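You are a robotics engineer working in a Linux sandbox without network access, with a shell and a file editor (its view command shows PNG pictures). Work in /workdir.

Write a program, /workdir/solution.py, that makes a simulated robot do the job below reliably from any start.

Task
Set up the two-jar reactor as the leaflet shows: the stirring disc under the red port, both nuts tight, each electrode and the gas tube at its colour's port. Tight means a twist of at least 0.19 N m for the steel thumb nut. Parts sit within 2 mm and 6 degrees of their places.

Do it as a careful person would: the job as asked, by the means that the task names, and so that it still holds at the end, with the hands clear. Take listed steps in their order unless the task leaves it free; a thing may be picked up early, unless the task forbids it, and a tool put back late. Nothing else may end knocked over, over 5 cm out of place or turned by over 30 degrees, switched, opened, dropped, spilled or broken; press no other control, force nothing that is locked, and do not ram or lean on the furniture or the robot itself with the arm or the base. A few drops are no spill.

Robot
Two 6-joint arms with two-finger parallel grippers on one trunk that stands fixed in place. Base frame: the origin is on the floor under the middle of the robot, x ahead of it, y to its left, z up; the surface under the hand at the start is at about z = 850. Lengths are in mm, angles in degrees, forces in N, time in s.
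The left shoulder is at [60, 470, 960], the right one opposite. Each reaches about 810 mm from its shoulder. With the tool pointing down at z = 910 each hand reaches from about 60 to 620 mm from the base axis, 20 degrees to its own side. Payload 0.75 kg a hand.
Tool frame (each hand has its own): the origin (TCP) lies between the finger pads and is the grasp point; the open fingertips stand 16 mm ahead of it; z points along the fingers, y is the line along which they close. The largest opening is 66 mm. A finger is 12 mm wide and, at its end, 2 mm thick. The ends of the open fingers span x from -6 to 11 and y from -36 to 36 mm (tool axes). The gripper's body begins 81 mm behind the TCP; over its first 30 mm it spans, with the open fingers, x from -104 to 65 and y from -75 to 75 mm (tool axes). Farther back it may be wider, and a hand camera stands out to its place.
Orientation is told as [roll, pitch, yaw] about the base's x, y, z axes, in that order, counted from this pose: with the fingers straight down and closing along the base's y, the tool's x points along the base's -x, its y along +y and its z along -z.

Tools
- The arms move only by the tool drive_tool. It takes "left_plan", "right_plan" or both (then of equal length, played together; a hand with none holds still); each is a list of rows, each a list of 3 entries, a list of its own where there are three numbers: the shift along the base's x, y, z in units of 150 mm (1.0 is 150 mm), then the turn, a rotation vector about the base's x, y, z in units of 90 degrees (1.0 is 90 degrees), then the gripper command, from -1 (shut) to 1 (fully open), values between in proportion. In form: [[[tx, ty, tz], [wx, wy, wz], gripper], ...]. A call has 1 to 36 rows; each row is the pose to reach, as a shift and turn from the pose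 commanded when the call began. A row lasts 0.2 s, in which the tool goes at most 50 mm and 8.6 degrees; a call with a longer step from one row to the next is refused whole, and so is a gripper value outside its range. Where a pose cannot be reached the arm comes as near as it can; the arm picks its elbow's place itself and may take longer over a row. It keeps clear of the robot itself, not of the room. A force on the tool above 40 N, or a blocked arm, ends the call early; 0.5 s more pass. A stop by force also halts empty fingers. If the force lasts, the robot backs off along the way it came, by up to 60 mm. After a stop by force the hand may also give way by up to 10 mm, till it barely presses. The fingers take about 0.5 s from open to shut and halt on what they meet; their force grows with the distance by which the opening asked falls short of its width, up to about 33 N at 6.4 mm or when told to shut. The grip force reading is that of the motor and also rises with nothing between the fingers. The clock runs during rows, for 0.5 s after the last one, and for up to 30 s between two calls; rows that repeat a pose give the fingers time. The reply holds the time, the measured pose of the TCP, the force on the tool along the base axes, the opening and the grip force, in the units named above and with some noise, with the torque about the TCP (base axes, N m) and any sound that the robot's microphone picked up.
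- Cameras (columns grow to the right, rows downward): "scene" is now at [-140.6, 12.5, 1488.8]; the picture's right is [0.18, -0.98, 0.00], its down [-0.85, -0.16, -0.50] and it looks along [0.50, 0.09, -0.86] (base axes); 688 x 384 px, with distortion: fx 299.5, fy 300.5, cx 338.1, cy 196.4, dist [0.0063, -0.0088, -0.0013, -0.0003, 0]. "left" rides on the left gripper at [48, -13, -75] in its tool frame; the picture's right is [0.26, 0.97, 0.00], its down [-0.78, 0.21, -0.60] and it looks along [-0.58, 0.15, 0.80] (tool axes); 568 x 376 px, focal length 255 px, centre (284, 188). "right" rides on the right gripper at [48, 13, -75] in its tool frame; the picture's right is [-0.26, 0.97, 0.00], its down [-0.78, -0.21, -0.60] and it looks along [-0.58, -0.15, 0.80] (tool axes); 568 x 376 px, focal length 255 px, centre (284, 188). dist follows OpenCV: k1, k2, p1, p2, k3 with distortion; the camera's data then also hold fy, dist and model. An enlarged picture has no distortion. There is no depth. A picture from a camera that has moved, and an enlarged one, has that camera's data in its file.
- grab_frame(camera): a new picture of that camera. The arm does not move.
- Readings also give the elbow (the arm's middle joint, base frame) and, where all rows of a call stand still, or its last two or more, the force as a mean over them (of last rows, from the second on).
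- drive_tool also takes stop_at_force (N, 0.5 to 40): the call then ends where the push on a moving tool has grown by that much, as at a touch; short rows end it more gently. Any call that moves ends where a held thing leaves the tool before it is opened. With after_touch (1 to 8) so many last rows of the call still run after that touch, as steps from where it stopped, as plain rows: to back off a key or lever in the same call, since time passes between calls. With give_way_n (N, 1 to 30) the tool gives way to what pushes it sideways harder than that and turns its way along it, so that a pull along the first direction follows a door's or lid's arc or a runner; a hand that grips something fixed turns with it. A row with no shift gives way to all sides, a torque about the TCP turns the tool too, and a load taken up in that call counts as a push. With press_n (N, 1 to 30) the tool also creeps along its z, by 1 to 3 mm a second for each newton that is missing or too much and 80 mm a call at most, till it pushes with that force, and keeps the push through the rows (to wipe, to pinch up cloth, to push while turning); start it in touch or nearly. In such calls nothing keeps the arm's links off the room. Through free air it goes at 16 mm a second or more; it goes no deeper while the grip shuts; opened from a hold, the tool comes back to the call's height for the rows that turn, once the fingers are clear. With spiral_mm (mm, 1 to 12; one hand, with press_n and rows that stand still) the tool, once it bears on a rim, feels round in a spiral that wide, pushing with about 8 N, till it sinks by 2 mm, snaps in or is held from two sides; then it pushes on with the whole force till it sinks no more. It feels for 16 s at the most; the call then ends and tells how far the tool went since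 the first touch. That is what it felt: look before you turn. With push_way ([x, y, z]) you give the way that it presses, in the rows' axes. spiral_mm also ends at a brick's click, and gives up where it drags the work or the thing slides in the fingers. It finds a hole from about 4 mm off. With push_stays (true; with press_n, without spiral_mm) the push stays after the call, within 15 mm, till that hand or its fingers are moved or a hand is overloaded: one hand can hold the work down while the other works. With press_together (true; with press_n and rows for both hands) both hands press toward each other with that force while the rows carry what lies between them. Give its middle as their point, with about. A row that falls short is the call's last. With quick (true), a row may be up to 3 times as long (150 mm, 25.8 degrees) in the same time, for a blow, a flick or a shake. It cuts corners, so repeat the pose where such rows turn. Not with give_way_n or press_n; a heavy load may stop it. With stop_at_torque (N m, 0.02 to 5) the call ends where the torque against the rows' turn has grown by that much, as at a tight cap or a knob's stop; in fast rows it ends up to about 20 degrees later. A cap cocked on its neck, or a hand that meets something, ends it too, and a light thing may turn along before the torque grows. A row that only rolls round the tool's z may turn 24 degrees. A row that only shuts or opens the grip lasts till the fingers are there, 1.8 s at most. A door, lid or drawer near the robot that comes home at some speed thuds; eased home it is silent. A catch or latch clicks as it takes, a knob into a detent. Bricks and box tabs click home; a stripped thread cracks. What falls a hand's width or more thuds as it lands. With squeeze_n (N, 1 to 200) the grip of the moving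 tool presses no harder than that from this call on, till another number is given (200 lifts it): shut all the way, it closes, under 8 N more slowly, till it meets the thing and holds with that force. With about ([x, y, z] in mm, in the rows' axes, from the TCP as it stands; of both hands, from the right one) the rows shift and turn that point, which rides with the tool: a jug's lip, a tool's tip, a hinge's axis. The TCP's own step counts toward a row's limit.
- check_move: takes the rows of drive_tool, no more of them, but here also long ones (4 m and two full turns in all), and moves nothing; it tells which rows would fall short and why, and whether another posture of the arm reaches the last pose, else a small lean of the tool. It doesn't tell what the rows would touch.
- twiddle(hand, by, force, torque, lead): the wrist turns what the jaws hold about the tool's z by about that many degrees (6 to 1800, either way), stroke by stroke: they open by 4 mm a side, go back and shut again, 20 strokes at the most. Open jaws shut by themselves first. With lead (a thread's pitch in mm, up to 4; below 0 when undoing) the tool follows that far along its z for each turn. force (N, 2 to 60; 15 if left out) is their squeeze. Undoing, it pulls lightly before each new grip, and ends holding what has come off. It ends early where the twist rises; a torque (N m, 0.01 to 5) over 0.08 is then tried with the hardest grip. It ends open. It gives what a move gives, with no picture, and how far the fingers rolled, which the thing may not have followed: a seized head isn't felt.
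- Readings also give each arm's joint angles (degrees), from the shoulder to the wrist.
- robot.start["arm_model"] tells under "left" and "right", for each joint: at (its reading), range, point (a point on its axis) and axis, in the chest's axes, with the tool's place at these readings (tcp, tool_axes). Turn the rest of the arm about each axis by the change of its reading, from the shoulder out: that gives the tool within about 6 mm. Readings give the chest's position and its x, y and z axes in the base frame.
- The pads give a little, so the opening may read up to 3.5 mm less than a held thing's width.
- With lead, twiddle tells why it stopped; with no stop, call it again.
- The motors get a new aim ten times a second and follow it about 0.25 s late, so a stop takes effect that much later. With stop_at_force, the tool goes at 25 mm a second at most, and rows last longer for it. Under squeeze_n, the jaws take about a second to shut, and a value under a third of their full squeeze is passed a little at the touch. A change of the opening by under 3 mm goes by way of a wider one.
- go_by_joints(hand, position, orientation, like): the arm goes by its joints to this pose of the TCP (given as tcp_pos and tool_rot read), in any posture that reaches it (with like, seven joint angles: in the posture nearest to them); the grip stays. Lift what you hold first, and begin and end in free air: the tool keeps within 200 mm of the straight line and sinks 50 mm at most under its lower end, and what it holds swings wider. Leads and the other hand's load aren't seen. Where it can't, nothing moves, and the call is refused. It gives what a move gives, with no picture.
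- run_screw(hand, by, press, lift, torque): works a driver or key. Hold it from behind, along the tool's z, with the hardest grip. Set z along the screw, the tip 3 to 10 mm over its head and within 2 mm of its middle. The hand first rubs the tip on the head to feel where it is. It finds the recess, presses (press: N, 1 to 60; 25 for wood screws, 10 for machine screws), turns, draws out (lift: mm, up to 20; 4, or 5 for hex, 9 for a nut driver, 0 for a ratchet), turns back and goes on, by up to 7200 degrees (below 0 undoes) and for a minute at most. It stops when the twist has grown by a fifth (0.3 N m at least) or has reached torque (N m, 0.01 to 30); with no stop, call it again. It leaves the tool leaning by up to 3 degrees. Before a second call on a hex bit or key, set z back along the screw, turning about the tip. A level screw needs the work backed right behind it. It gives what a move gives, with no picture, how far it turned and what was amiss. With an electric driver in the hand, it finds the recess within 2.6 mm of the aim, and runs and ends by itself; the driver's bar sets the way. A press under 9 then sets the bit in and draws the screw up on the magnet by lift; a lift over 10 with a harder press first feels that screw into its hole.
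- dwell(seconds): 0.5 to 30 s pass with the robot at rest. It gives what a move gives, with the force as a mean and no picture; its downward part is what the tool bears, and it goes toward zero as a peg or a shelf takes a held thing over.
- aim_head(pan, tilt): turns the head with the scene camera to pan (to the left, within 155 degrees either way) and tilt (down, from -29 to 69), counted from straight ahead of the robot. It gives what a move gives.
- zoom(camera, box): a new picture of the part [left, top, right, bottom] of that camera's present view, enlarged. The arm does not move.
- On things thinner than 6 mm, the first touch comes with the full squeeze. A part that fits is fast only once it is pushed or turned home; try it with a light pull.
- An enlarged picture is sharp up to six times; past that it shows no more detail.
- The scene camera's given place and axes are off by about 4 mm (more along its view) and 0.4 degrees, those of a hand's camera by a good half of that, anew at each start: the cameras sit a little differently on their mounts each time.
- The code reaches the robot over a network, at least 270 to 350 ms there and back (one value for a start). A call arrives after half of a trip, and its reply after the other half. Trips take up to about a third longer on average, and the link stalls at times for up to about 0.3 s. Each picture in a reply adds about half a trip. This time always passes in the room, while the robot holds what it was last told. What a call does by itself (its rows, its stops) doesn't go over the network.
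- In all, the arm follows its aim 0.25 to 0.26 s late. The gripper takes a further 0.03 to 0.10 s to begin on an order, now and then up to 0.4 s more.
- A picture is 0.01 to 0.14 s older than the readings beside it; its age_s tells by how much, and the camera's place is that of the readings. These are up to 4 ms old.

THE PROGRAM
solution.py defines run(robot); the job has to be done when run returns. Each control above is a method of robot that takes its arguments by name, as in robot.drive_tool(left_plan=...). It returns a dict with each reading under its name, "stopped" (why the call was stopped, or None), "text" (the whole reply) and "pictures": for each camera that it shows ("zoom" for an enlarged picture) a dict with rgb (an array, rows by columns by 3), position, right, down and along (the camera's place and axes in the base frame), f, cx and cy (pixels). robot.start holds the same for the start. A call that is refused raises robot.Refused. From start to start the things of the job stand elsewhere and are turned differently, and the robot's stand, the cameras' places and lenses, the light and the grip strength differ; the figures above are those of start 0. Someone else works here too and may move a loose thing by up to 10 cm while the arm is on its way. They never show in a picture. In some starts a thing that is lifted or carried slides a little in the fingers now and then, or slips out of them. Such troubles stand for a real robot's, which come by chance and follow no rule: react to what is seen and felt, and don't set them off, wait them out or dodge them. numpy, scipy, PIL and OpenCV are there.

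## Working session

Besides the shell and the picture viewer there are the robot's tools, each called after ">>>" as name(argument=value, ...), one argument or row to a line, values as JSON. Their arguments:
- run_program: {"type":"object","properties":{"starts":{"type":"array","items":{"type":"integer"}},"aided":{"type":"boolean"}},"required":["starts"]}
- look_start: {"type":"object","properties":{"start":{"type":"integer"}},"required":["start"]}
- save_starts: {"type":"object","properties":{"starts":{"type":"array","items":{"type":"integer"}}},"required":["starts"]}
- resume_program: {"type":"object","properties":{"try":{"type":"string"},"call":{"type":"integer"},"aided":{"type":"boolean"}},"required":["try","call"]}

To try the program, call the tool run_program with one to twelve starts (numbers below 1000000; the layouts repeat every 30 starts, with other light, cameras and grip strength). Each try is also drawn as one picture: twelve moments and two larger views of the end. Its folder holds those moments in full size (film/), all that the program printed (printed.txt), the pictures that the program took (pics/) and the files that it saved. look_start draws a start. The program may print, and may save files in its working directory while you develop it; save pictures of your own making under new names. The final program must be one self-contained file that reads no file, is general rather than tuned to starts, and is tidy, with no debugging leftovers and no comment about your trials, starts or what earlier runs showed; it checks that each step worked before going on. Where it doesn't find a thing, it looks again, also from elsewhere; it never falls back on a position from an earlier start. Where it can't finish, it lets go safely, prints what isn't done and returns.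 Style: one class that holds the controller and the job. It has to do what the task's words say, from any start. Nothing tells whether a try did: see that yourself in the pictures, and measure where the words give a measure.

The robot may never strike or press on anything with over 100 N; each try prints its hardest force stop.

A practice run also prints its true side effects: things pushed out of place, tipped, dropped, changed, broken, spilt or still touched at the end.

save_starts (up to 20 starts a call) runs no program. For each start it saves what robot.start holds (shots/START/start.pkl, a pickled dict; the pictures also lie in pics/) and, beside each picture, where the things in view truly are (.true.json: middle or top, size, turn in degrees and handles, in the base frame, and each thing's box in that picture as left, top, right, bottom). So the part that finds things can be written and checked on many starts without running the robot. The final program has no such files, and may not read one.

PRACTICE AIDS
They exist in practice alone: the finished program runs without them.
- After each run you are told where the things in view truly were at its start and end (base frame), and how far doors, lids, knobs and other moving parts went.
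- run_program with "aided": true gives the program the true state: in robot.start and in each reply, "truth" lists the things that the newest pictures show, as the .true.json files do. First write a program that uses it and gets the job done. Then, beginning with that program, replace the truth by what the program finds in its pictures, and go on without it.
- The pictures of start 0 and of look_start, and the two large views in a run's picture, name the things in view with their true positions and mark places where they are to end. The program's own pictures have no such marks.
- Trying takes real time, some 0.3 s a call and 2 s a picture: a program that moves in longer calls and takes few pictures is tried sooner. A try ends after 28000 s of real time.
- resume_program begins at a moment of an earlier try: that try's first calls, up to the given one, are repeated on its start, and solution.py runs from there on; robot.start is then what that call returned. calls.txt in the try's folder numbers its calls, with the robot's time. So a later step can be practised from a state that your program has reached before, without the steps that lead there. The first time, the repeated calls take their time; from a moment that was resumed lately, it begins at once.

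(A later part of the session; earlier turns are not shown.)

```bash
cd /workdir; cat src/d_robot.py
```

```text
# ---------------------------------------------------------------- the robot at work

class Trouble(Exception):
    """A step didn't go as it should."""


class Reactor:
    """Drives the two arms through the steps of the leaflet."""

    def __init__(self, robot):
        self.robot = robot
        self.reply = robot.start
        self.arms = [self.new_arm(name) for name in SIDES]
        self.board = body('board', BOARD)
        self.stand = body('stand', STAND)
        self.shades = [body('rack', RACK_SHADE), body('leaflet', LEAFLET, LEAFLET_POSE)]
        self.ground = np.full(CELLS, TABLE, np.float32)
        self.mapped = None, None
        self.unknown = [body('unknown', [block((-100, -400, 0), (130, 480, 135))])]
        self.loose = []
        self.placed = []
        self.todo = list(STEPS)
        self.spots = self.likely = self.wish = None
        self.lost_at = np.full(2, np.inf)
        self.unrest = 0
        self.dice = np.random.default_rng(0)
        self.note(robot.start)
        for arm in self.arms:
            picture = robot.start['pictures'][arm.name]
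            arm.aim = arm.read
            arm.told_mount = inv(shift(*arm.shoulder) @ arm.read) @ told_pose(picture)

    def new_arm(self, name):
        start = self.robot.start
        shoulder = np.add(start['chest position'], start['arm_model'][name]['point'][1])
        return Record(name=name, side=SIDES[name], shoulder=shoulder, base=None, read=None,
                      errors=np.zeros(39), cov=np.diag(ERROR_SIZES ** 2), seen_at=np.zeros(6),
                      mount=camera_mount(SIDES[name]), tip=np.eye(4), opening=WIDEST,
                      width=WIDEST, force=np.zeros(3), lag=np.zeros(6), held=None, parked=False,
                      calibrated=False)

    # ------------------------------------------------------------ readings and the arms' model

    def note(self, reply):
        self.reply = reply
        for arm in self.arms:
            turn = Rotation.from_euler('xyz', reply[arm.name + '_tool_rot'], degrees=True)
            place = reply[arm.name + '_tcp_pos'] - arm.shoulder
            arm.read = framed(turn.as_matrix() @ DOWN[:3, :3], place)
            arm.width = reply[arm.name + '_grip_width']
            arm.force = np.array(reply[arm.name + '_wrist_force'])
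            arm.twist = -arm.read[:3, Z] @ reply[arm.name + '_wrist_torque']
        return reply

    def tool(self, arm, joints=None):
        """Where the tool truly is in the work frame, now or at these joint readings."""
        joints = inverse(arm.read) if joints is None else joints
        return arm.base @ forward(joints, arm.errors)[0] @ arm.tip

    def rough_joints(self, arm, tools):
        return inverse(inv(arm.base @ shift(*arm.errors[SHIFTS][:3])) @ tools) - arm.errors[OFFSETS]

    def joints_for(self, arm, tool):
        """The joint readings at which the tool truly has this pose."""
        joints = self.rough_joints(arm, tool)
        goal = inv(arm.base) @ tool @ inv(arm.tip)
        scale = np.array([1, 1, 1, 200, 200, 200])
        for _ in range(6):
            pose, slopes = forward(joints, arm.errors)
            J = slopes[:, OFFSETS] * scale[:, None]
            joints = joints + np.linalg.solve(J.T @ J + 30 * np.eye(6),
                                              J.T @ (gap(goal, pose) * scale))
        return joints

    def reading_for(self, arm, tool):
        return forward(self.joints_for(arm, tool))[0]

    # ------------------------------------------------------------ moving

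    def drive(self, arm, steps, **options):
        """One call with a row for each step, a shift and a turn from the pose last commanded."""
        rows = [[list(step[:3] / 150), list(step[3:] / (90 * DEG)), 2 * arm.opening / WIDEST - 1]
                for step in steps]
        self.note(self.robot.drive_tool(**{arm.name + '_plan': rows}, **options))
        arm.aim = arm.read if self.reply['stopped'] else nudged(arm.aim, steps[-1])
        return self.reply['stopped']

    def send(self, arm, path, rest=0, eager=10, **options):
        """Drives through poses as the arm reads them; tells why it was stopped, if it was.

        A joint trails its command by FRICTION_LAG, so one that turns round gets that much extra,
        the sooner the more eager the move is.
        """
        path = list(path) + [path[-1]] * rest
        while path:
            joints = start = inverse(arm.read)
            steps, lag, last = [np.zeros(6)], arm.lag, arm.read
            while path and len(steps) < 33 and norm(steps[-1][3:]) < 115 * DEG:
                lag = np.clip(lag + eager * (inverse(path[0]) - joints), -FRICTION_LAG, FRICTION_LAG)
                joints = inverse(path.pop(0))
                pose = forward(joints + lag - arm.lag)[0]
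                rows = int((norm(gap(pose, last).reshape(2, 3), axis=1) / LONGEST_ROW).max()) + 1
                steps += list(np.linspace(steps[-1], gap(pose, arm.read), rows + 1)[1:])
                last = pose
            stopped = self.drive(arm, steps[1:], **options)
            end = inverse(arm.read)
            short = np.where(abs(end - start) > .5 * DEG, 0, joints - end)
            arm.lag = np.clip(lag + short, -FRICTION_LAG, FRICTION_LAG)
            if stopped:
                return stopped
        return None

    def glide(self, arm, goal, pace=25, **options):
        """Moves the tool straight to goal, by pace mm a row at the most."""
        path = stepped(straight(arm.read, self.reading_for(arm, goal)), pace)
        return self.send(arm, path, **options)

    def settle(self, arm, goal, across=1., along=1.5, tries=5, pace=12):
        """Glides to goal again and again, till friction has left the tool near enough to it."""
        for _ in range(tries):
            miss = gap(goal, self.tool(arm))
            if norm(miss[:2]) < across and abs(miss[Z]) < along and norm(miss[3:]) < 1.5 * DEG:
                return True
            if self.glide(arm, goal, pace, eager=10 if norm(miss[:3]) > 3 else .7):
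                break
        return False

    def grip(self, arm, opening, **options):
        arm.opening = float(np.clip(opening, 0, WIDEST))
        self.drive(arm, [np.zeros(6)] * 2, **options)

    def terrain(self, without=None, things=None):
        """The height map of the things as they stand, or of those given."""
        things = things or [self.stand, *self.unknown, *self.loose, *self.placed]
        things = [b for b in things if b is not without]
        key = [b.pose.round(1).tolist() for b in things]
        if key != self.mapped[0]:
            self.mapped = key, widened(piled(self.ground, things))
        return self.mapped[1]

    def strain(self, arm, tools):
        """How ill the arm takes these tool poses: 0 at ease, infinite out of reach."""
        joints = self.rough_joints(arm, tools)
        low, high = JOINT_RANGE
        spare = np.minimum(joints - low, high - joints) / DEG
        spare[..., 2] -= np.maximum(-arm.errors[2], 0) / DEG
        cost = (np.maximum(1 - spare / [20, 15, 32, 90, 30, 40], 0) ** 2) @ [9, 9, 26, 9, 12, 9]
        return np.where(spare.min(-1) < 0, np.inf, cost)

    def posture_cost(self, arm, tools, opening, terrain, tight=False):
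        """Strain and lack of room at each of these tool poses; in a tight spot any room will do."""
        cost = self.strain(arm, tools)
        possible = np.isfinite(cost)
        points, wish = hand_points(opening)
        points = carry(tools[possible], points)
        share = (clearance(terrain, points, .6 * (wish - 4)) / wish).min(-1, initial=1)
        lack = np.where(share < .3, np.inf, 80 * (1 - share) ** 2)
        if tight:
            room = clearance(terrain, points).min(-1, initial=9)
            lack = np.minimum(lack, np.where(room < 0, np.inf, 160 - 12 * room))
        cost[possible] += lack
        return cost

    def climb(self, arm, tool, height):
        """The way from a pose up to a height, drawn in where the arm's reach demands it."""
        wrist = point(tool, z=-LINKS[5, Z]) - arm.base[:3, 3]
        reach = max(norm(wrist), EASY_REACH)

        def way(t):
            rise = t * max(height - tool[Z, 3], 0)
            excess = norm(wrist[:2]) - max(reach ** 2 - (wrist[Z] + rise) ** 2, 0) ** .5
            return shift(*-max(excess, 0) * unit(wrist[:2]), rise) @ tool
        return way

    def climbing_room(self, arm, tool, height, points, terrain):
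        """The least room of the points where that way leaves the vertical."""
        tools = np.array(list(map(self.climb(arm, tool, height), np.linspace(0, 1, 16))))
        tools = tools[norm(tools[:, :2, 3] - tool[:2, 3], axis=1) > 1]
        return clearance(terrain, carry(tools, points)).min(initial=MARGINS[-1])

    def travel(self, arm, goal, pace=35):
        """Takes the tool to goal over everything that stands in the way."""
        if arm.parked:
            for other in self.arms:
                if other is not arm:
                    self.park(other)
        arm.parked = False
        if not arm.held and arm.opening < arm.width - 3:
            self.grip(arm, arm.opening)
        terrain = self.terrain()
        points = hand_points(max(arm.opening, arm.width))[0]
        if arm.held:
            points = np.r_[points, carry(arm.held.pose, skin(arm.held.solids, 8))]

        def room(tools):
            spots = carry(np.array(tools), points)
            return sum(clearance(terrain, spots, below).min() for below in (0, 8, 20))

        start = self.tool(arm)
        if arm.opening > arm.width + 3 and room([start]) < 9:
            opening, arm.opening = arm.opening, arm.width
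            self.glide(arm, self.climb(arm, start, start[Z, 3] + 35)(1))
            start, arm.opening = self.tool(arm), opening
        wanted = min(room([start]), room([goal]))
        best = None
        for height in np.arange(min(start[Z, 3], goal[Z, 3]), 360, 20):
            up, down = self.climb(arm, start, height), self.climb(arm, goal, height)
            first, last = self.joints_for(arm, up(1)), self.joints_for(arm, down(1))
            swing = np.linspace(first, last, max(10, int(abs(last - first).max() / .05)))
            tools = [self.tool(arm, q) for q in swing]
            length = norm(np.diff([t[:3, 3] for t in tools], axis=0), axis=1).sum()
            lack = (3 * MARGINS[-1] if length > 60 else wanted) - room(tools)
            if best is None or lack < best[0]:
                best = lack, up, first, last, down
            if lack <= 0:
                break
        _, up, first, last, down = best
        path = (stepped(lambda t: self.reading_for(arm, up(t)), pace, 0)
                + stepped(lambda t: forward(first + t * (last - first))[0], pace)
                + stepped(lambda t: self.reading_for(arm, down(1 - t)), pace * .7, 0))
        stopped = self.send(arm, path)
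        if stopped:
            raise Trouble('the %s arm was stopped on its way' % arm.name)

    def park(self, arm, ahead=270, out=30):
        """Takes the hand up and out to its own side."""
        if not arm.parked:
            self.travel(arm, arm.base @ shift(ahead, out * arm.side, 210) @ DOWN)
            arm.parked = True

    # ------------------------------------------------------------ looking

    def picture(self, arm, points=None, margin=0):
        """A view of the hand's camera; with points, enlarged to them and a margin round them."""
        if points is None:
            picture = self.robot.grab_frame(camera=arm.name)['pictures'][arm.name]
            arm.read = shift(*-arm.shoulder) @ told_pose(picture) @ inv(arm.told_mount)
        else:
            whole = view_of(self.robot.start['pictures'][arm.name], self.tool(arm) @ arm.mount)
            size = np.array(whole.rgb.shape[1::-1])
            pixels = project(whole, carry(shift(*point(compass(4), margin).T), points))
            pixels = np.clip(pixels.reshape(-1, 2), 0, size)
            half = size * np.clip(((np.ptp(pixels, axis=0) + 14) / size).max(), 1 / 6, 1) / 2
            middle = np.clip((pixels.min(0) + pixels.max(0)) / 2, half, size - half)
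            box = np.clip(np.r_[middle - half, middle + half], 0, np.r_[size, size])
            picture = self.robot.zoom(camera=arm.name, box=box.tolist())['pictures']['zoom']
        return self.aimed(arm, view_of(picture, None))

    def aimed(self, arm, view):
        """The view with its pose and its covers set from where the hand now is."""
        tool = self.tool(arm)
        view.pose = tool @ arm.mount
        view.covers = [body('fingers', finger_covers(arm.width), tool)]
        return view

    def landmarks(self):
        return [self.board, self.stand] + [b for b in self.placed if b.name == 'lid']

    def things(self, *without):
        """The things that can't be seen through."""
        every = [self.board, self.stand, *self.shades, *self.loose, *self.placed]
        return [b for b in every if b.name != 'jar' and not any(b is w for w in without)]

    def look(self, arm):
        """Takes a picture and calibrates the arm by the board and the stand in it."""
        view = self.picture(arm)
        joints = inverse(arm.read)
        keep = np.ones(39)
        keep[REMAINDER] = np.exp(-norm(joints - arm.seen_at) / .5)
        arm.errors = arm.errors * keep
        arm.cov = arm.cov * np.outer(keep, keep) + np.diag((1 - keep ** 2) * ERROR_SIZES ** 2)
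        arm.seen_at = joints

        view = self.aimed(arm, view)
        pose, slopes = forward(joints, arm.errors)
        pose = arm.base @ pose
        expected = slopes @ arm.cov @ slopes.T
        marks = self.landmarks()
        others = self.things(*marks) + (moved([arm.held], self.tool(arm)) if arm.held else [])
        found = search([view], marks, pose[:3, 3], expected, others)
        view.found = found
        if found.count > 40 and found.score > (.5 if arm.calibrated else .62):
            arm.calibrated = True
            seen = inv(arm.base) @ inv(motion(found.step, pose[:3, 3])) @ pose
            before = arm.errors
            for _ in range(3):
                pose, slopes = forward(joints, arm.errors)
                gain = arm.cov @ slopes.T @ inv(slopes @ arm.cov @ slopes.T)
                arm.errors = before + gain @ (gap(seen, pose) + slopes @ (arm.errors - before))
            gained = np.eye(39) - gain @ slopes
            arm.cov = gained @ arm.cov @ gained.T + gain @ found.cov @ gain.T
        return self.aimed(arm, view)

    def find_fingers(self, arm, views):
        """Learns from views with the fingers open where the fingertips lie from the camera."""
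        nominal = camera_mount(arm.side)
        views = [Record(**{**vars(view), 'pose': nominal, 'covers': []}) for view in views]
        fingers = [body('fingers', finger_edges(arm.width))]
        found = search(views, fingers, nominal[:3, 3], spread(2.2, .15))
        arm.tip = motion(found.step, nominal[:3, 3])
        arm.mount = inv(arm.tip) @ nominal
        self.trace('fingers', found)
        return found.score > .6

    def vantage(self, arm, target, distance, like=DOWN):
        """A free tool pose, turned much like like, that points at target from that far."""
        yaws, tilts = np.meshgrid(np.arange(-180, 180, 15) * DEG, np.arange(-40, 61, 10) * DEG)
        turns = np.r_[[framed(like[:3, :3], (0, 0, 0))],
                      spin(Z, yaws.ravel()) @ spin(Y, -tilts.ravel()) @ DOWN]
        unlike = Rotation.from_matrix(turns[:, :3, :3] @ like[:3, :3].T).magnitude() / DEG
        terrain, things = self.terrain(), self.things()
        options = []
        for farther in (0, 30, 70):
            tools = shift(*target) @ turns @ shift(z=-distance - farther)
            cost = self.posture_cost(arm, shift(z=-8) @ tools, WIDEST, terrain)
            cost += unlike / 4 + (lean(turns @ DOWN) / 15) ** 2 + farther / 8
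            options += [(c, tool) for c, tool in zip(cost, tools) if np.isfinite(c)]
        options.sort(key=lambda option: option[0])
        for _, tool in options[:150]:
            eye = (tool @ arm.mount)[:3, 3]
            if not hidden(things, eye, np.array([target + 22 * unit(eye - target)]))[0]:
                return tool
        if not options:
            raise Trouble('the %s hand has no place to look from' % arm.name)
        return options[0][1]

    def find_stand(self):
        """Sets the work frame from the scene camera, with the hands out of its way."""
        for arm in self.arms:
            arm.base = shift(*arm.shoulder - [350, 0, MAT_HEIGHT])
            self.glide(arm, self.climb(arm, self.tool(arm), 300)(1), 30)
        height, width = self.robot.start['pictures']['scene']['rgb'].shape[:2]
        for ahead, out in ((270, 30), (200, 200), (300, -120)):
            for arm in self.arms:
                arm.parked = False
                self.park(arm, ahead, out)
            picture = self.robot.zoom(camera='scene', box=[0, 0, width, height])['pictures']['zoom']
            view = view_of(picture, told_pose(picture))
            origin, score = board_place(view, [self.board, self.stand], self.shades)
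            self.trace('board', origin, score)
            if score > .25:
                break
        else:
            raise Trouble('the set-up board is not in view')
        for arm in self.arms:
            arm.base = shift(*arm.shoulder - origin)
        bases = [body('base', [tube(105, -110, -50), tube(70, -50, 60)], arm.base)
                 for arm in self.arms]
        self.ground = piled(self.ground, [self.board, self.shades[1], *bases])
        self.spots = np.r_[free_ground(self.terrain(things=[self.stand]), 16, 6),
                           grid((30, 110), (-370, -150), 16, RACK_TOP)] + 12 * UP
        self.likely = np.exp(-np.maximum(past_mat(self.spots)[0], 0) / 70)
        self.wish = self.likely.copy()

    def calibrate(self, arm):
        """Shows the stand to the hand's camera from several sides."""
        views = []
        for x, y in ((0, 50), (-55, 130), (40, 250), (60, 60), (-40, 0), (0, 120), (0, -40)):
            self.travel(arm, self.vantage(arm, np.array([x, y * arm.side, 0.]), 200))
            views.append(self.scan(arm))
            if len(views) > 2 and arm.calibrated and self.find_fingers(arm, views):
                return
        raise Trouble('the %s hand does not see the stand' % arm.name)

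    # ------------------------------------------------------------ finding the parts

    def missing(self, name):
        """Whether fewer of these parts are known than are still needed."""
        return sum(s.name == name for s in self.todo) > sum(b.name == name for b in self.loose)

    def recognise(self, arm, thing, doubt):
        """Takes an enlarged picture of a thing and, if it is there, corrects its pose."""
        view = self.picture(arm, extent(thing), 2 * doubt)
        others = self.things(thing)
        found = matched(view, thing, others, doubt)
        if any(b is thing for b in self.loose):
            found.good = confirms(thing.name, found)
        else:
            found.good = convincing(view, thing.name, found, others)
        if found.good:
            thing.pose = found.pose
        self.trace('see_' + thing.name, view, [part(thing.name, found.pose)], found, found.good, found.pose, getattr(thing, 'share', ''))
        return found

    def vacant(self, name, spots):
        """At which spots such a part could stand without running into one that is known."""
        free = np.ones(spots.shape[:-1], bool)
        for b in self.loose:
            if b.name not in LONG_PARTS:
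                least = (GRIPS[b.name].width + GRIPS[name].width * (name != 'lid')) / 2 - 4
                free &= norm(spots[..., :2] - middle(b)[:2], axis=-1) > least
        return free

    def guesses(self, view, name, lying):
        """Where the view may show such a part, apart from the things that are known."""
        spots = np.empty((0, 3)) if lying else np.reshape(SLOTS.get(name, []), (-1, 3))
        if lying or name not in (*PORTS, 'bridge'):
            terrain = self.terrain(things=[self.stand, *self.loose, *self.placed])
            room = 0 if name == 'lid' else .3 * GRIPS[name].width
            spots = np.r_[spots, free_ground(terrain, 2 if room < 10 else 3, room)]
        spots = spots[self.vacant(name, spots)]
        return hints(view, name, spots, resting_poses(name, lying), self.things())

    def scan(self, arm, fallen=False):
        """Takes a picture, and a closer one of each place where it may show a missing part."""
        view = self.look(arm)
        if arm.calibrated:
            for name, look in LOOKS.items():
                for lying in (False, True) if fallen and look.lying else (False,):
                    for guess in self.guesses(view, name, lying) if self.missing(name) else ():
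                        if (self.missing(name) and self.recognise(arm, guess, 3).good
                                and self.vacant(name, middle(guess))):
                            self.loose.append(guess)
            self.wish[in_sight(view, self.spots, self.things())] *= .25
        return view

    def outlooks(self):
        """Poses of the hands over the table, the spots that each one shows, and its ease."""
        turns = spin(Z, np.arange(-90, 91, 45)[:, None] * DEG) @ spin(Y, np.array([15, -5, -30]) * DEG)
        places = shift(*grid((-140, 221), (-480, 541), 60, 195).T)
        tools = (places[:, None, None] @ turns @ DOWN).reshape(-1, 4, 4)
        terrain, things = self.terrain(), self.things()
        options = []
        for arm in self.arms:
            view = view_of(self.robot.start['pictures'][arm.name], None)
            costs = self.posture_cost(arm, shift(z=-10) @ tools, WIDEST, terrain)
            for tool, cost in zip(tools[costs < 8], costs[costs < 8]):
                view.pose = tool @ arm.mount
                view.covers = [body('fingers', finger_covers(WIDEST), tool)]
                options.append((arm, tool, in_sight(view, self.spots, things), 1 - cost / 30))
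        return map(np.array, zip(*options))

    def look_for(self, names, fallen=True):
        """Looks from one place after another, where most is yet unseen, till the parts are found."""
        if not any(map(self.missing, names)):
            return
        arms, tools, shown, ease = self.outlooks()
        rarity = (shown.sum(0) + 5.) ** -.5
        for count in range(24):
            if count == 5:
                fallen, self.wish = True, self.wish + self.likely / 2
            busy = np.array([.6 if arm.parked else 1 for arm in arms])
            k = (shown @ (self.wish * rarity) * ease * busy).argmax()
            ease[k] = 0
            arms[k].opening = WIDEST
            self.travel(arms[k], tools[k])
            self.scan(arms[k], fallen)
            if not any(map(self.missing, names)):
                return

    def forget(self, thing):
        """Notes that a thing isn't where it was, so that it is looked for round there first."""
        self.loose = [b for b in self.loose if b is not thing]
        self.lost_at = middle(thing)[:2]
        apart = norm(self.spots[:, :2] - self.lost_at, axis=1)
        self.wish = np.exp(-apart / 60) + .02 * self.likely
```

```bash
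cd /workdir; sed -n 1,300p src/e_handling.py
```

```text
    # ------------------------------------------------------------ planning

    def easiest(self, arm, tools, lift, costs, points, terrain):
        """The least cost of these tool poses, with the way up from them, and its index."""
        options = [(np.inf, 0)]
        for k in np.argsort(costs)[:3]:
            if costs[k] < min(options)[0]:
                room = self.climbing_room(arm, lift @ tools[k], 330, points, terrain)
                if room >= 0:
                    options.append((costs[k] + np.interp(room, [0, 1.5, 9], [90, 35, 0]), k))
        return min(options)

    def plan(self, thing, steps, terrain=None, tight=False):
        """The easiest way to take a thing and to lower it into the seat of one of the steps."""
        name, depth = thing.name, steps[0].depth
        terrain = terrain or self.terrain(without=thing)
        count = {'lid': 1, 'bridge': 2}.get(name, 24)
        turns = compass(72 if tight else count)
        seats = np.concatenate([step.seat @ compass(count) for step in steps])
        extras = np.repeat([step.cost for step in steps], count)
        extras = extras + self.unrest * self.dice.random(len(extras))
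        low = shift(z=depth + 5 if name == 'disc' and depth else 0)
        lift, hover = shift(z=rise(thing)), shift(z=depth + HOVER)
        opening = min(GRIPS[name].width + (7 if tight else 10), WIDEST)
        best = Record(cost=np.inf)
        for hold in holds(name, tight):
            picks, places = thing.pose @ turns @ hold.pose, self.stand.pose @ seats @ hold.pose
            points = np.r_[hand_points(opening)[0], carry(inv(hold.pose), skin(thing.solids, 8))]
            for arm in self.arms:
                cost = hold.cost + 4 * max(hold.tilt - steps[0].tilt, 0)
                if cost + extras.min() >= best.cost:
                    continue
                costs = (self.posture_cost(arm, picks, opening, terrain, tight)
                         + self.strain(arm, lift @ picks) / 2)
                costs[cost + extras.min() + costs >= best.cost] = np.inf
                taking, i = self.easiest(arm, picks, lift, costs, points, terrain)
                if taking == np.inf:
                    continue
                costs = (self.posture_cost(arm, low @ places, opening - 4, terrain)
                         + self.strain(arm, hover @ places) + extras)
                giving, j = self.easiest(arm, places, hover, costs, points, terrain)
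                if cost + taking + giving < best.cost:
                    best = Record(arm=arm, thing=thing, cost=cost + taking + giving, hold=hold,
                                  turn=turns[i], seat=seats[j], depth=depth, opening=opening)
        return best

    def scene_at(self, step):
        """The things as they will stand when a step comes."""
        before = self.todo[:[s is step for s in self.todo].index(True)]
        gone = {s.name for s in before} - {step.name}
        return ([self.stand, *self.placed] + [b for b in self.loose if b.name not in gone]
                + [part(s.name, self.stand.pose @ s.seat) for s in before])

    def detour(self, thing, step):
        """The easiest way to a place from which the thing is easily taken for its step."""
        now, later = self.terrain(thing), self.terrain(thing, self.scene_at(step))
        if thing.name == 'lid':
            spots = [place('lid', inv(self.stand.pose) @ shift(LID_CLEAR_X, thing.pose[Y, 3]), 0)]
        elif thing.name in ELECTRODES:
            spots = [place(thing.name, LID_SEAT @ shift(*PORTS['blue'], LID_TOP - 72), 72)]
        elif thing.name in SLOTS and thing.name != 'bushing':
            spots = []
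        else:
            rests = [np.eye(4)]
            if lean(thing.pose) > 45 and LOOKS[thing.name].lying:
                rests += list(resting_poses(thing.name, True)[[7, 9, 11]])
            poses = [shift(*spot) @ rest for spot in SPARE_SPOTS for rest in rests]
            spots = [place(thing.name, inv(self.stand.pose) @ pose, 0) for pose in poses
                     if clearance(now, carry(shift(z=1) @ pose, skin(thing.solids, 8))).min() > 8]
        for spot in spots:
            spot.cost = self.plan(part(thing.name, self.stand.pose @ spot.seat), [step], later).cost
        spots = sorted(spots, key=lambda spot: spot.cost)[:8]
        if not spots or spots[0].cost > 2 * AWKWARD:
            return Record(cost=np.inf)
        way = self.plan(thing, spots, now)
        if way.cost > spots[0].cost + AWKWARD and thing.name in ('nut', 'bushing'):
            way = min(way, self.plan(thing, spots, now, True), key=lambda way: way.cost)
        return way

    # ------------------------------------------------------------ picking

    def examine(self, arm, thing, like):
        """Looks at a thing from close by and corrects its pose."""
        arm.opening = WIDEST
        long = thing.name in LONG_PARTS
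        for distance, doubt in ((70, 3), (120, 6)):
            self.travel(arm, self.vantage(arm, top_of(thing), distance + 40 * long, like))
            self.look(arm)
            if self.recognise(arm, thing, doubt + 3 * long).good:
                return
        self.forget(thing)
        raise Trouble('the %s is not where it was' % thing.name)

    def take(self, way):
        """Grips a thing and lifts it free."""
        arm, thing, g = way.arm, way.thing, GRIPS[way.thing.name]
        self.trace('plan', thing.name, arm.name, way.hold.tilt, way.cost, thing.pose, way.seat, way.hold.sway)
        on_thing = way.turn @ way.hold.pose
        self.examine(arm, thing, thing.pose @ on_thing)
        over = overhang(thing, thing.pose @ on_thing) + 5
        arm.opening = way.opening
        self.travel(arm, shift(z=over + 8) @ thing.pose @ on_thing)
        seen = self.recognise(arm, thing, 1.5)
        if seen.count > 25 and seen.score < .6 * LOOKS[thing.name].match:
            self.forget(thing)
            raise Trouble('the %s has gone from under the hand' % thing.name)
        goal = thing.pose @ on_thing
        self.settle(arm, shift(z=over) @ goal, 1.5, 4)
        self.glide(arm, shift(z=3) @ goal, 8)
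        self.settle(arm, goal, 1.2, 1., 6)
        self.grip(arm, 0)
        self.trace('grip', gap(self.tool(arm), goal), arm.width)
        if not fits(thing.name, arm.width):
            self.grip(arm, way.opening)
            self.glide(arm, shift(z=over + 10) @ goal)
            self.forget(thing)
            raise Trouble('the fingers missed the ' + thing.name)
        held = inv(self.tool(arm)) @ thing.pose @ way.turn
        held[Y, 3] -= point(held, z=g.floor + g.depth)[Y]
        arm.held, arm.sway = part(thing.name, held), abs(way.hold.sway)
        arm.source = thing.pose @ way.turn, rise(thing) - 10 if stands_in_hole(thing) else 0
        self.loose = [b for b in self.loose if b is not thing]
        self.glide(arm, shift(z=rise(thing)) @ self.tool(arm), 8)
        if not fits(thing.name, arm.width):
            raise Trouble('the %s slipped out of the fingers' % thing.name)
        self.checkpoint()

    def pull_out(self):
        """Draws the lid away from the rack, with the shut fingertips hooked in its ports in turn."""
        for lid in [b for b in self.loose if b.name == 'lid' and b.pose[Z, 3] < 10] * 5:
            ports = carry(lid.pose, np.array([[*at, LID_TOP] for at in PORTS.values()]))
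            ports = [min(end, key=lambda port: port[X]) for end in (ports[:2], ports[2:])]
            other, port = sorted(ports, key=lambda port: port[X])
            pull = shift(max(LID_CLEAR_X - 16 - port[X], -45))
            if pull[X, 3] > -8:
                return
            yaws, tilts = np.meshgrid(np.arange(-30, 31, 10) * DEG, np.arange(25, 46, 5) * DEG)
            tools = (shift(*port) @ spin(Z, yaws.ravel()) @ spin(Y, -tilts.ravel()) @ DOWN
                     @ shift(1 - FINGER_EDGE, 0, -FINGER_TIP))
            terrain = self.terrain(without=lid)
            costs = [self.posture_cost(arm, tools, 0, terrain) + (abs(yaws) + tilts).ravel() * 5
                     + self.posture_cost(arm, pull @ tools, 0, terrain) for arm in self.arms]
            k, i = np.unravel_index(np.argmin(costs), np.shape(costs))
            arm, tool = self.arms[k], tools[i]
            self.trace('pull', arm.name, tool, costs[k][i], pull)
            if costs[k][i] == np.inf:
                return
            before = lid.pose
            self.examine(arm, lid, tool)
            tool = shift(*point(lid.pose @ inv(before), *port) - port) @ tool
            arm.opening = 0
            self.travel(arm, shift(z=12) @ tool)
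            self.settle(arm, shift(z=2) @ tool, 1, 2, 3)
            self.send(arm, [arm.read] * 5, press_n=4, push_way=self.downward(arm))
            tool = self.tool(arm)
            path = stepped(straight(arm.read, self.reading_for(arm, pull @ tool)), 4)
            self.send(arm, path, 1, press_n=4, push_way=self.downward(arm))
            drawn = gap(self.tool(arm), tool)[:3]
            self.glide(arm, shift(z=20) @ self.tool(arm), 8)
            swing = np.cross(port - other, drawn)[Z] / norm(port - other) ** 2
            lid.pose = motion([0, 0, 0, 0, 0, swing], other) @ lid.pose
            self.examine(arm, lid, tool)

    # ------------------------------------------------------------ placing

    def measure_held(self, arm):
        """Corrects the pose of the held part in the hand, where it may have slid."""
        tool = self.tool(arm)
        thing, = moved([arm.held], tool)
        view = self.picture(arm, extent(thing), 5)
        pivot = point(tool, PAD_MIDDLE, 0, 10)
        tries = []
        for slide, turn in ((1.5, 3), (5, 10), (4, 25)):
            cov = spread((slide, .4 + arm.sway / 20, slide), (1 + arm.sway / 2, turn, .7))
            tries.append(search([view], [thing], pivot, turned_spread(cov, tool), self.things()))
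            found = tries[np.argmax([t.score / 1.15 ** k for k, t in enumerate(tries)])]
            if len(tries) > 1 and found.score > .5:
                break
        thing.pose = motion(found.step, pivot) @ thing.pose
        self.trace('held', view, [thing], *tries)
        if found.score < .3:
            raise Trouble('the %s is not seen in the hand' % thing.name)
        arm.held.pose = inv(tool) @ thing.pose

    def peek(self, arm, over, marks):
        """A tool pose near over, and turned like it, from which the marks show past the part."""
        offsets = np.r_[grid((-90, 91), (-90, 91), 15), grid((-90, 91), (-90, 91), 15, 25)]
        view = view_of(self.robot.start['pictures'][arm.name], over @ arm.mount)
        spots = (marks - offsets[:, None]).reshape(-1, 3)
        covers = [body('fingers', finger_covers(arm.width), over), *moved([arm.held], over)]
        shown = in_frame(view, project(view, spots), 15) & ~hidden(covers, view.pose[:3, 3], spots)
        tools = shift(*offsets.T) @ over
        room = clearance(self.terrain(), carry(tools, extent(arm.held)), 8).min(1)
        costs = (self.posture_cost(arm, tools, arm.width, self.terrain()) + 100 * (room < 9)
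                 + norm(offsets, axis=1) / 6 - 40 * shown.reshape(len(offsets), -1).mean(1))
        return tools[costs.argmin()] if np.isfinite(costs.min()) else over

    def find_seat(self, arm, seat, marks):
        """The seat as this hand sees it, and a close view of it; follows the stand if it slid."""
        hosts = [self.stand] + [b for b in self.placed if b.name in ('lid', 'bushing')]
        others = self.things(*hosts) + (moved([arm.held], self.tool(arm)) if arm.held else [])
        centre = marks.mean(0)
        wide, close = self.look(arm), self.picture(arm, marks, 22)
        for slide, turn, match in ((2.5, 1, .4), (14, 5, .5)):
            cov = spread((slide, slide, .4), (.15, .15, turn))
            found = search([wide, close], hosts, centre, cov, others)
            self.trace('host', close, moved(hosts, motion(found.step, centre)), found)
            if found.count > 30 and found.score > match:
                break
        else:
            return seat, close
        slide = motion(found.step * [1, 1, 0, 0, 0, 1], centre)
        if norm(found.step[:2]) + 100 * abs(found.step[5]) > 1.5:
            for thing in [self.stand, *self.placed]:
                thing.pose = slide @ thing.pose
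        return shift(z=found.step[Z]) @ slide @ seat, close

    def line_up(self, arm, seat, depth):
        """Brings the held part over its seat; gives the seat as this hand sees it."""
        marks = carry(shift(z=depth) @ seat, mouth_marks(arm.held.name))
        hover = shift(z=depth + HOVER)
        self.travel(arm, self.peek(arm, hover @ seat @ inv(arm.held.pose), marks), 30)
        self.measure_held(arm)
        if (abs(point(inv(self.stand.pose) @ seat)[:2]) < STAND[0].b[:2]).all():
            seat = self.find_seat(arm, seat, marks)[0]
        else:
            self.look(arm)
        self.travel(arm, hover @ seat @ inv(arm.held.pose), 20)
        return seat

    def downward(self, arm):
        """The true way down, in the axes of the readings."""
        lower = self.reading_for(arm, shift(z=-5) @ self.tool(arm))
        return unit(lower[:3, 3] - arm.read[:3, 3]).tolist()

    def miss(self, arm, seat):
        """How far the held part is from its seat."""
        return gap(self.tool(arm) @ arm.held.pose, seat)

    def sink(self, arm, seat, drop):
        """Lowers the held part by drop and steers it toward the axis of its seat."""
        step = self.miss(arm, seat) * [-.8, -.8, 0, 0, 0, -.8] - [0, 0, drop, 0, 0, 0]
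        tool = self.tool(arm)
        return self.glide(arm, motion(step, (tool @ arm.held.pose)[:3, 3]) @ tool, 4, eager=0)

    def insert(self, arm, seat, mouths):
        """Lowers the held part into its seat, slowly at the heights where it enters an opening.

        Where it bears on a rim, it is lifted, measured anew and set down a little to one side.
        """
        self.settle(arm, shift(z=mouths[0] + 9) @ seat @ inv(arm.held.pose), 1.2, 3, 3)
        heading = np.arctan2(*self.tool(arm)[1::-1, X])
        for peck in PECKS:
            aim = shift(*point(spin(Z, heading), *peck)) @ seat
            height, slack = self.miss(arm, seat)[Z], 0.
            for _ in range(40):
                mouth = max([m for m in mouths if m - 2.5 < height], default=-9)
                drop = np.clip(min(height - mouth - 6, height + 1), 2.2, 12)
                if self.sink(arm, aim, drop):
                    raise Trouble('the %s was stopped on its way in' % arm.held.name)
                before, height = height, self.miss(arm, seat)[Z]
                slack = slack + drop - (before - height) if before - height < .5 * drop else 0
                self.trace('down', self.miss(arm, aim), slack, arm.force)
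                at_rim = min(abs(height - np.array(mouths))) < 2.5
                if height < -1.5 or slack > (4 if height < 1.5 else 6 if height < 3 or at_rim else 13):
                    break
            if arm.held.name == 'jar' and 3 < height < mouths[0] + 2:
                self.send(arm, [arm.read] * 2, press_n=4, spiral_mm=3, push_way=self.downward(arm))
                height, slack = self.miss(arm, seat)[Z] - 1, 0
                self.trace('spiral', self.miss(arm, aim), self.reply['stopped'])
            self.drive(arm, [np.array([0, 0, max(slack - 1, 0), 0, 0, 0])])
            if height < 3:
                return
            self.settle(arm, shift(z=height + 8) @ aim @ inv(arm.held.pose), 3, 2.5, 3)
            self.trace('stall', height)
            self.measure_held(arm)
        raise Trouble('the %s does not go in' % arm.held.name)

    def drop_in(self, arm, seat, depth):
        """Lowers the disc into the jar as far as the fingers fit."""
        fingers = carry(inv(arm.held.pose), hand_points(GRIPS['disc'].width + 1.5)[0])
        dip = fingers[norm(fingers[:, :2], axis=1) > JAR_BORE - 1, Z].min() - 1
        goal = shift(z=depth - dip) @ seat @ inv(arm.held.pose)
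        self.settle(arm, shift(z=dip) @ goal, 1, 3, 3)
        self.glide(arm, shift(z=4) @ goal, 6)
        self.settle(arm, goal, .6, 1.5, 6)
        self.trace('over', self.miss(arm, seat), arm.force, dip)
        self.release(arm, 1.5, dip + 12)

    def release(self, arm, play=8, clear=12):
        """Opens the fingers and lifts them off the part."""
        thing, = moved([arm.held], self.tool(arm))
        self.grip(arm, GRIPS[thing.name].width + play)
        arm.held = None
        self.glide(arm, shift(z=overhang(thing, self.tool(arm)) + clear) @ self.tool(arm), 8)

    def set_down(self, arm, seat, depth):
        """Puts the held part into a seat of that depth, or on the ground; gives it as it is left."""
        name = arm.held.name
```

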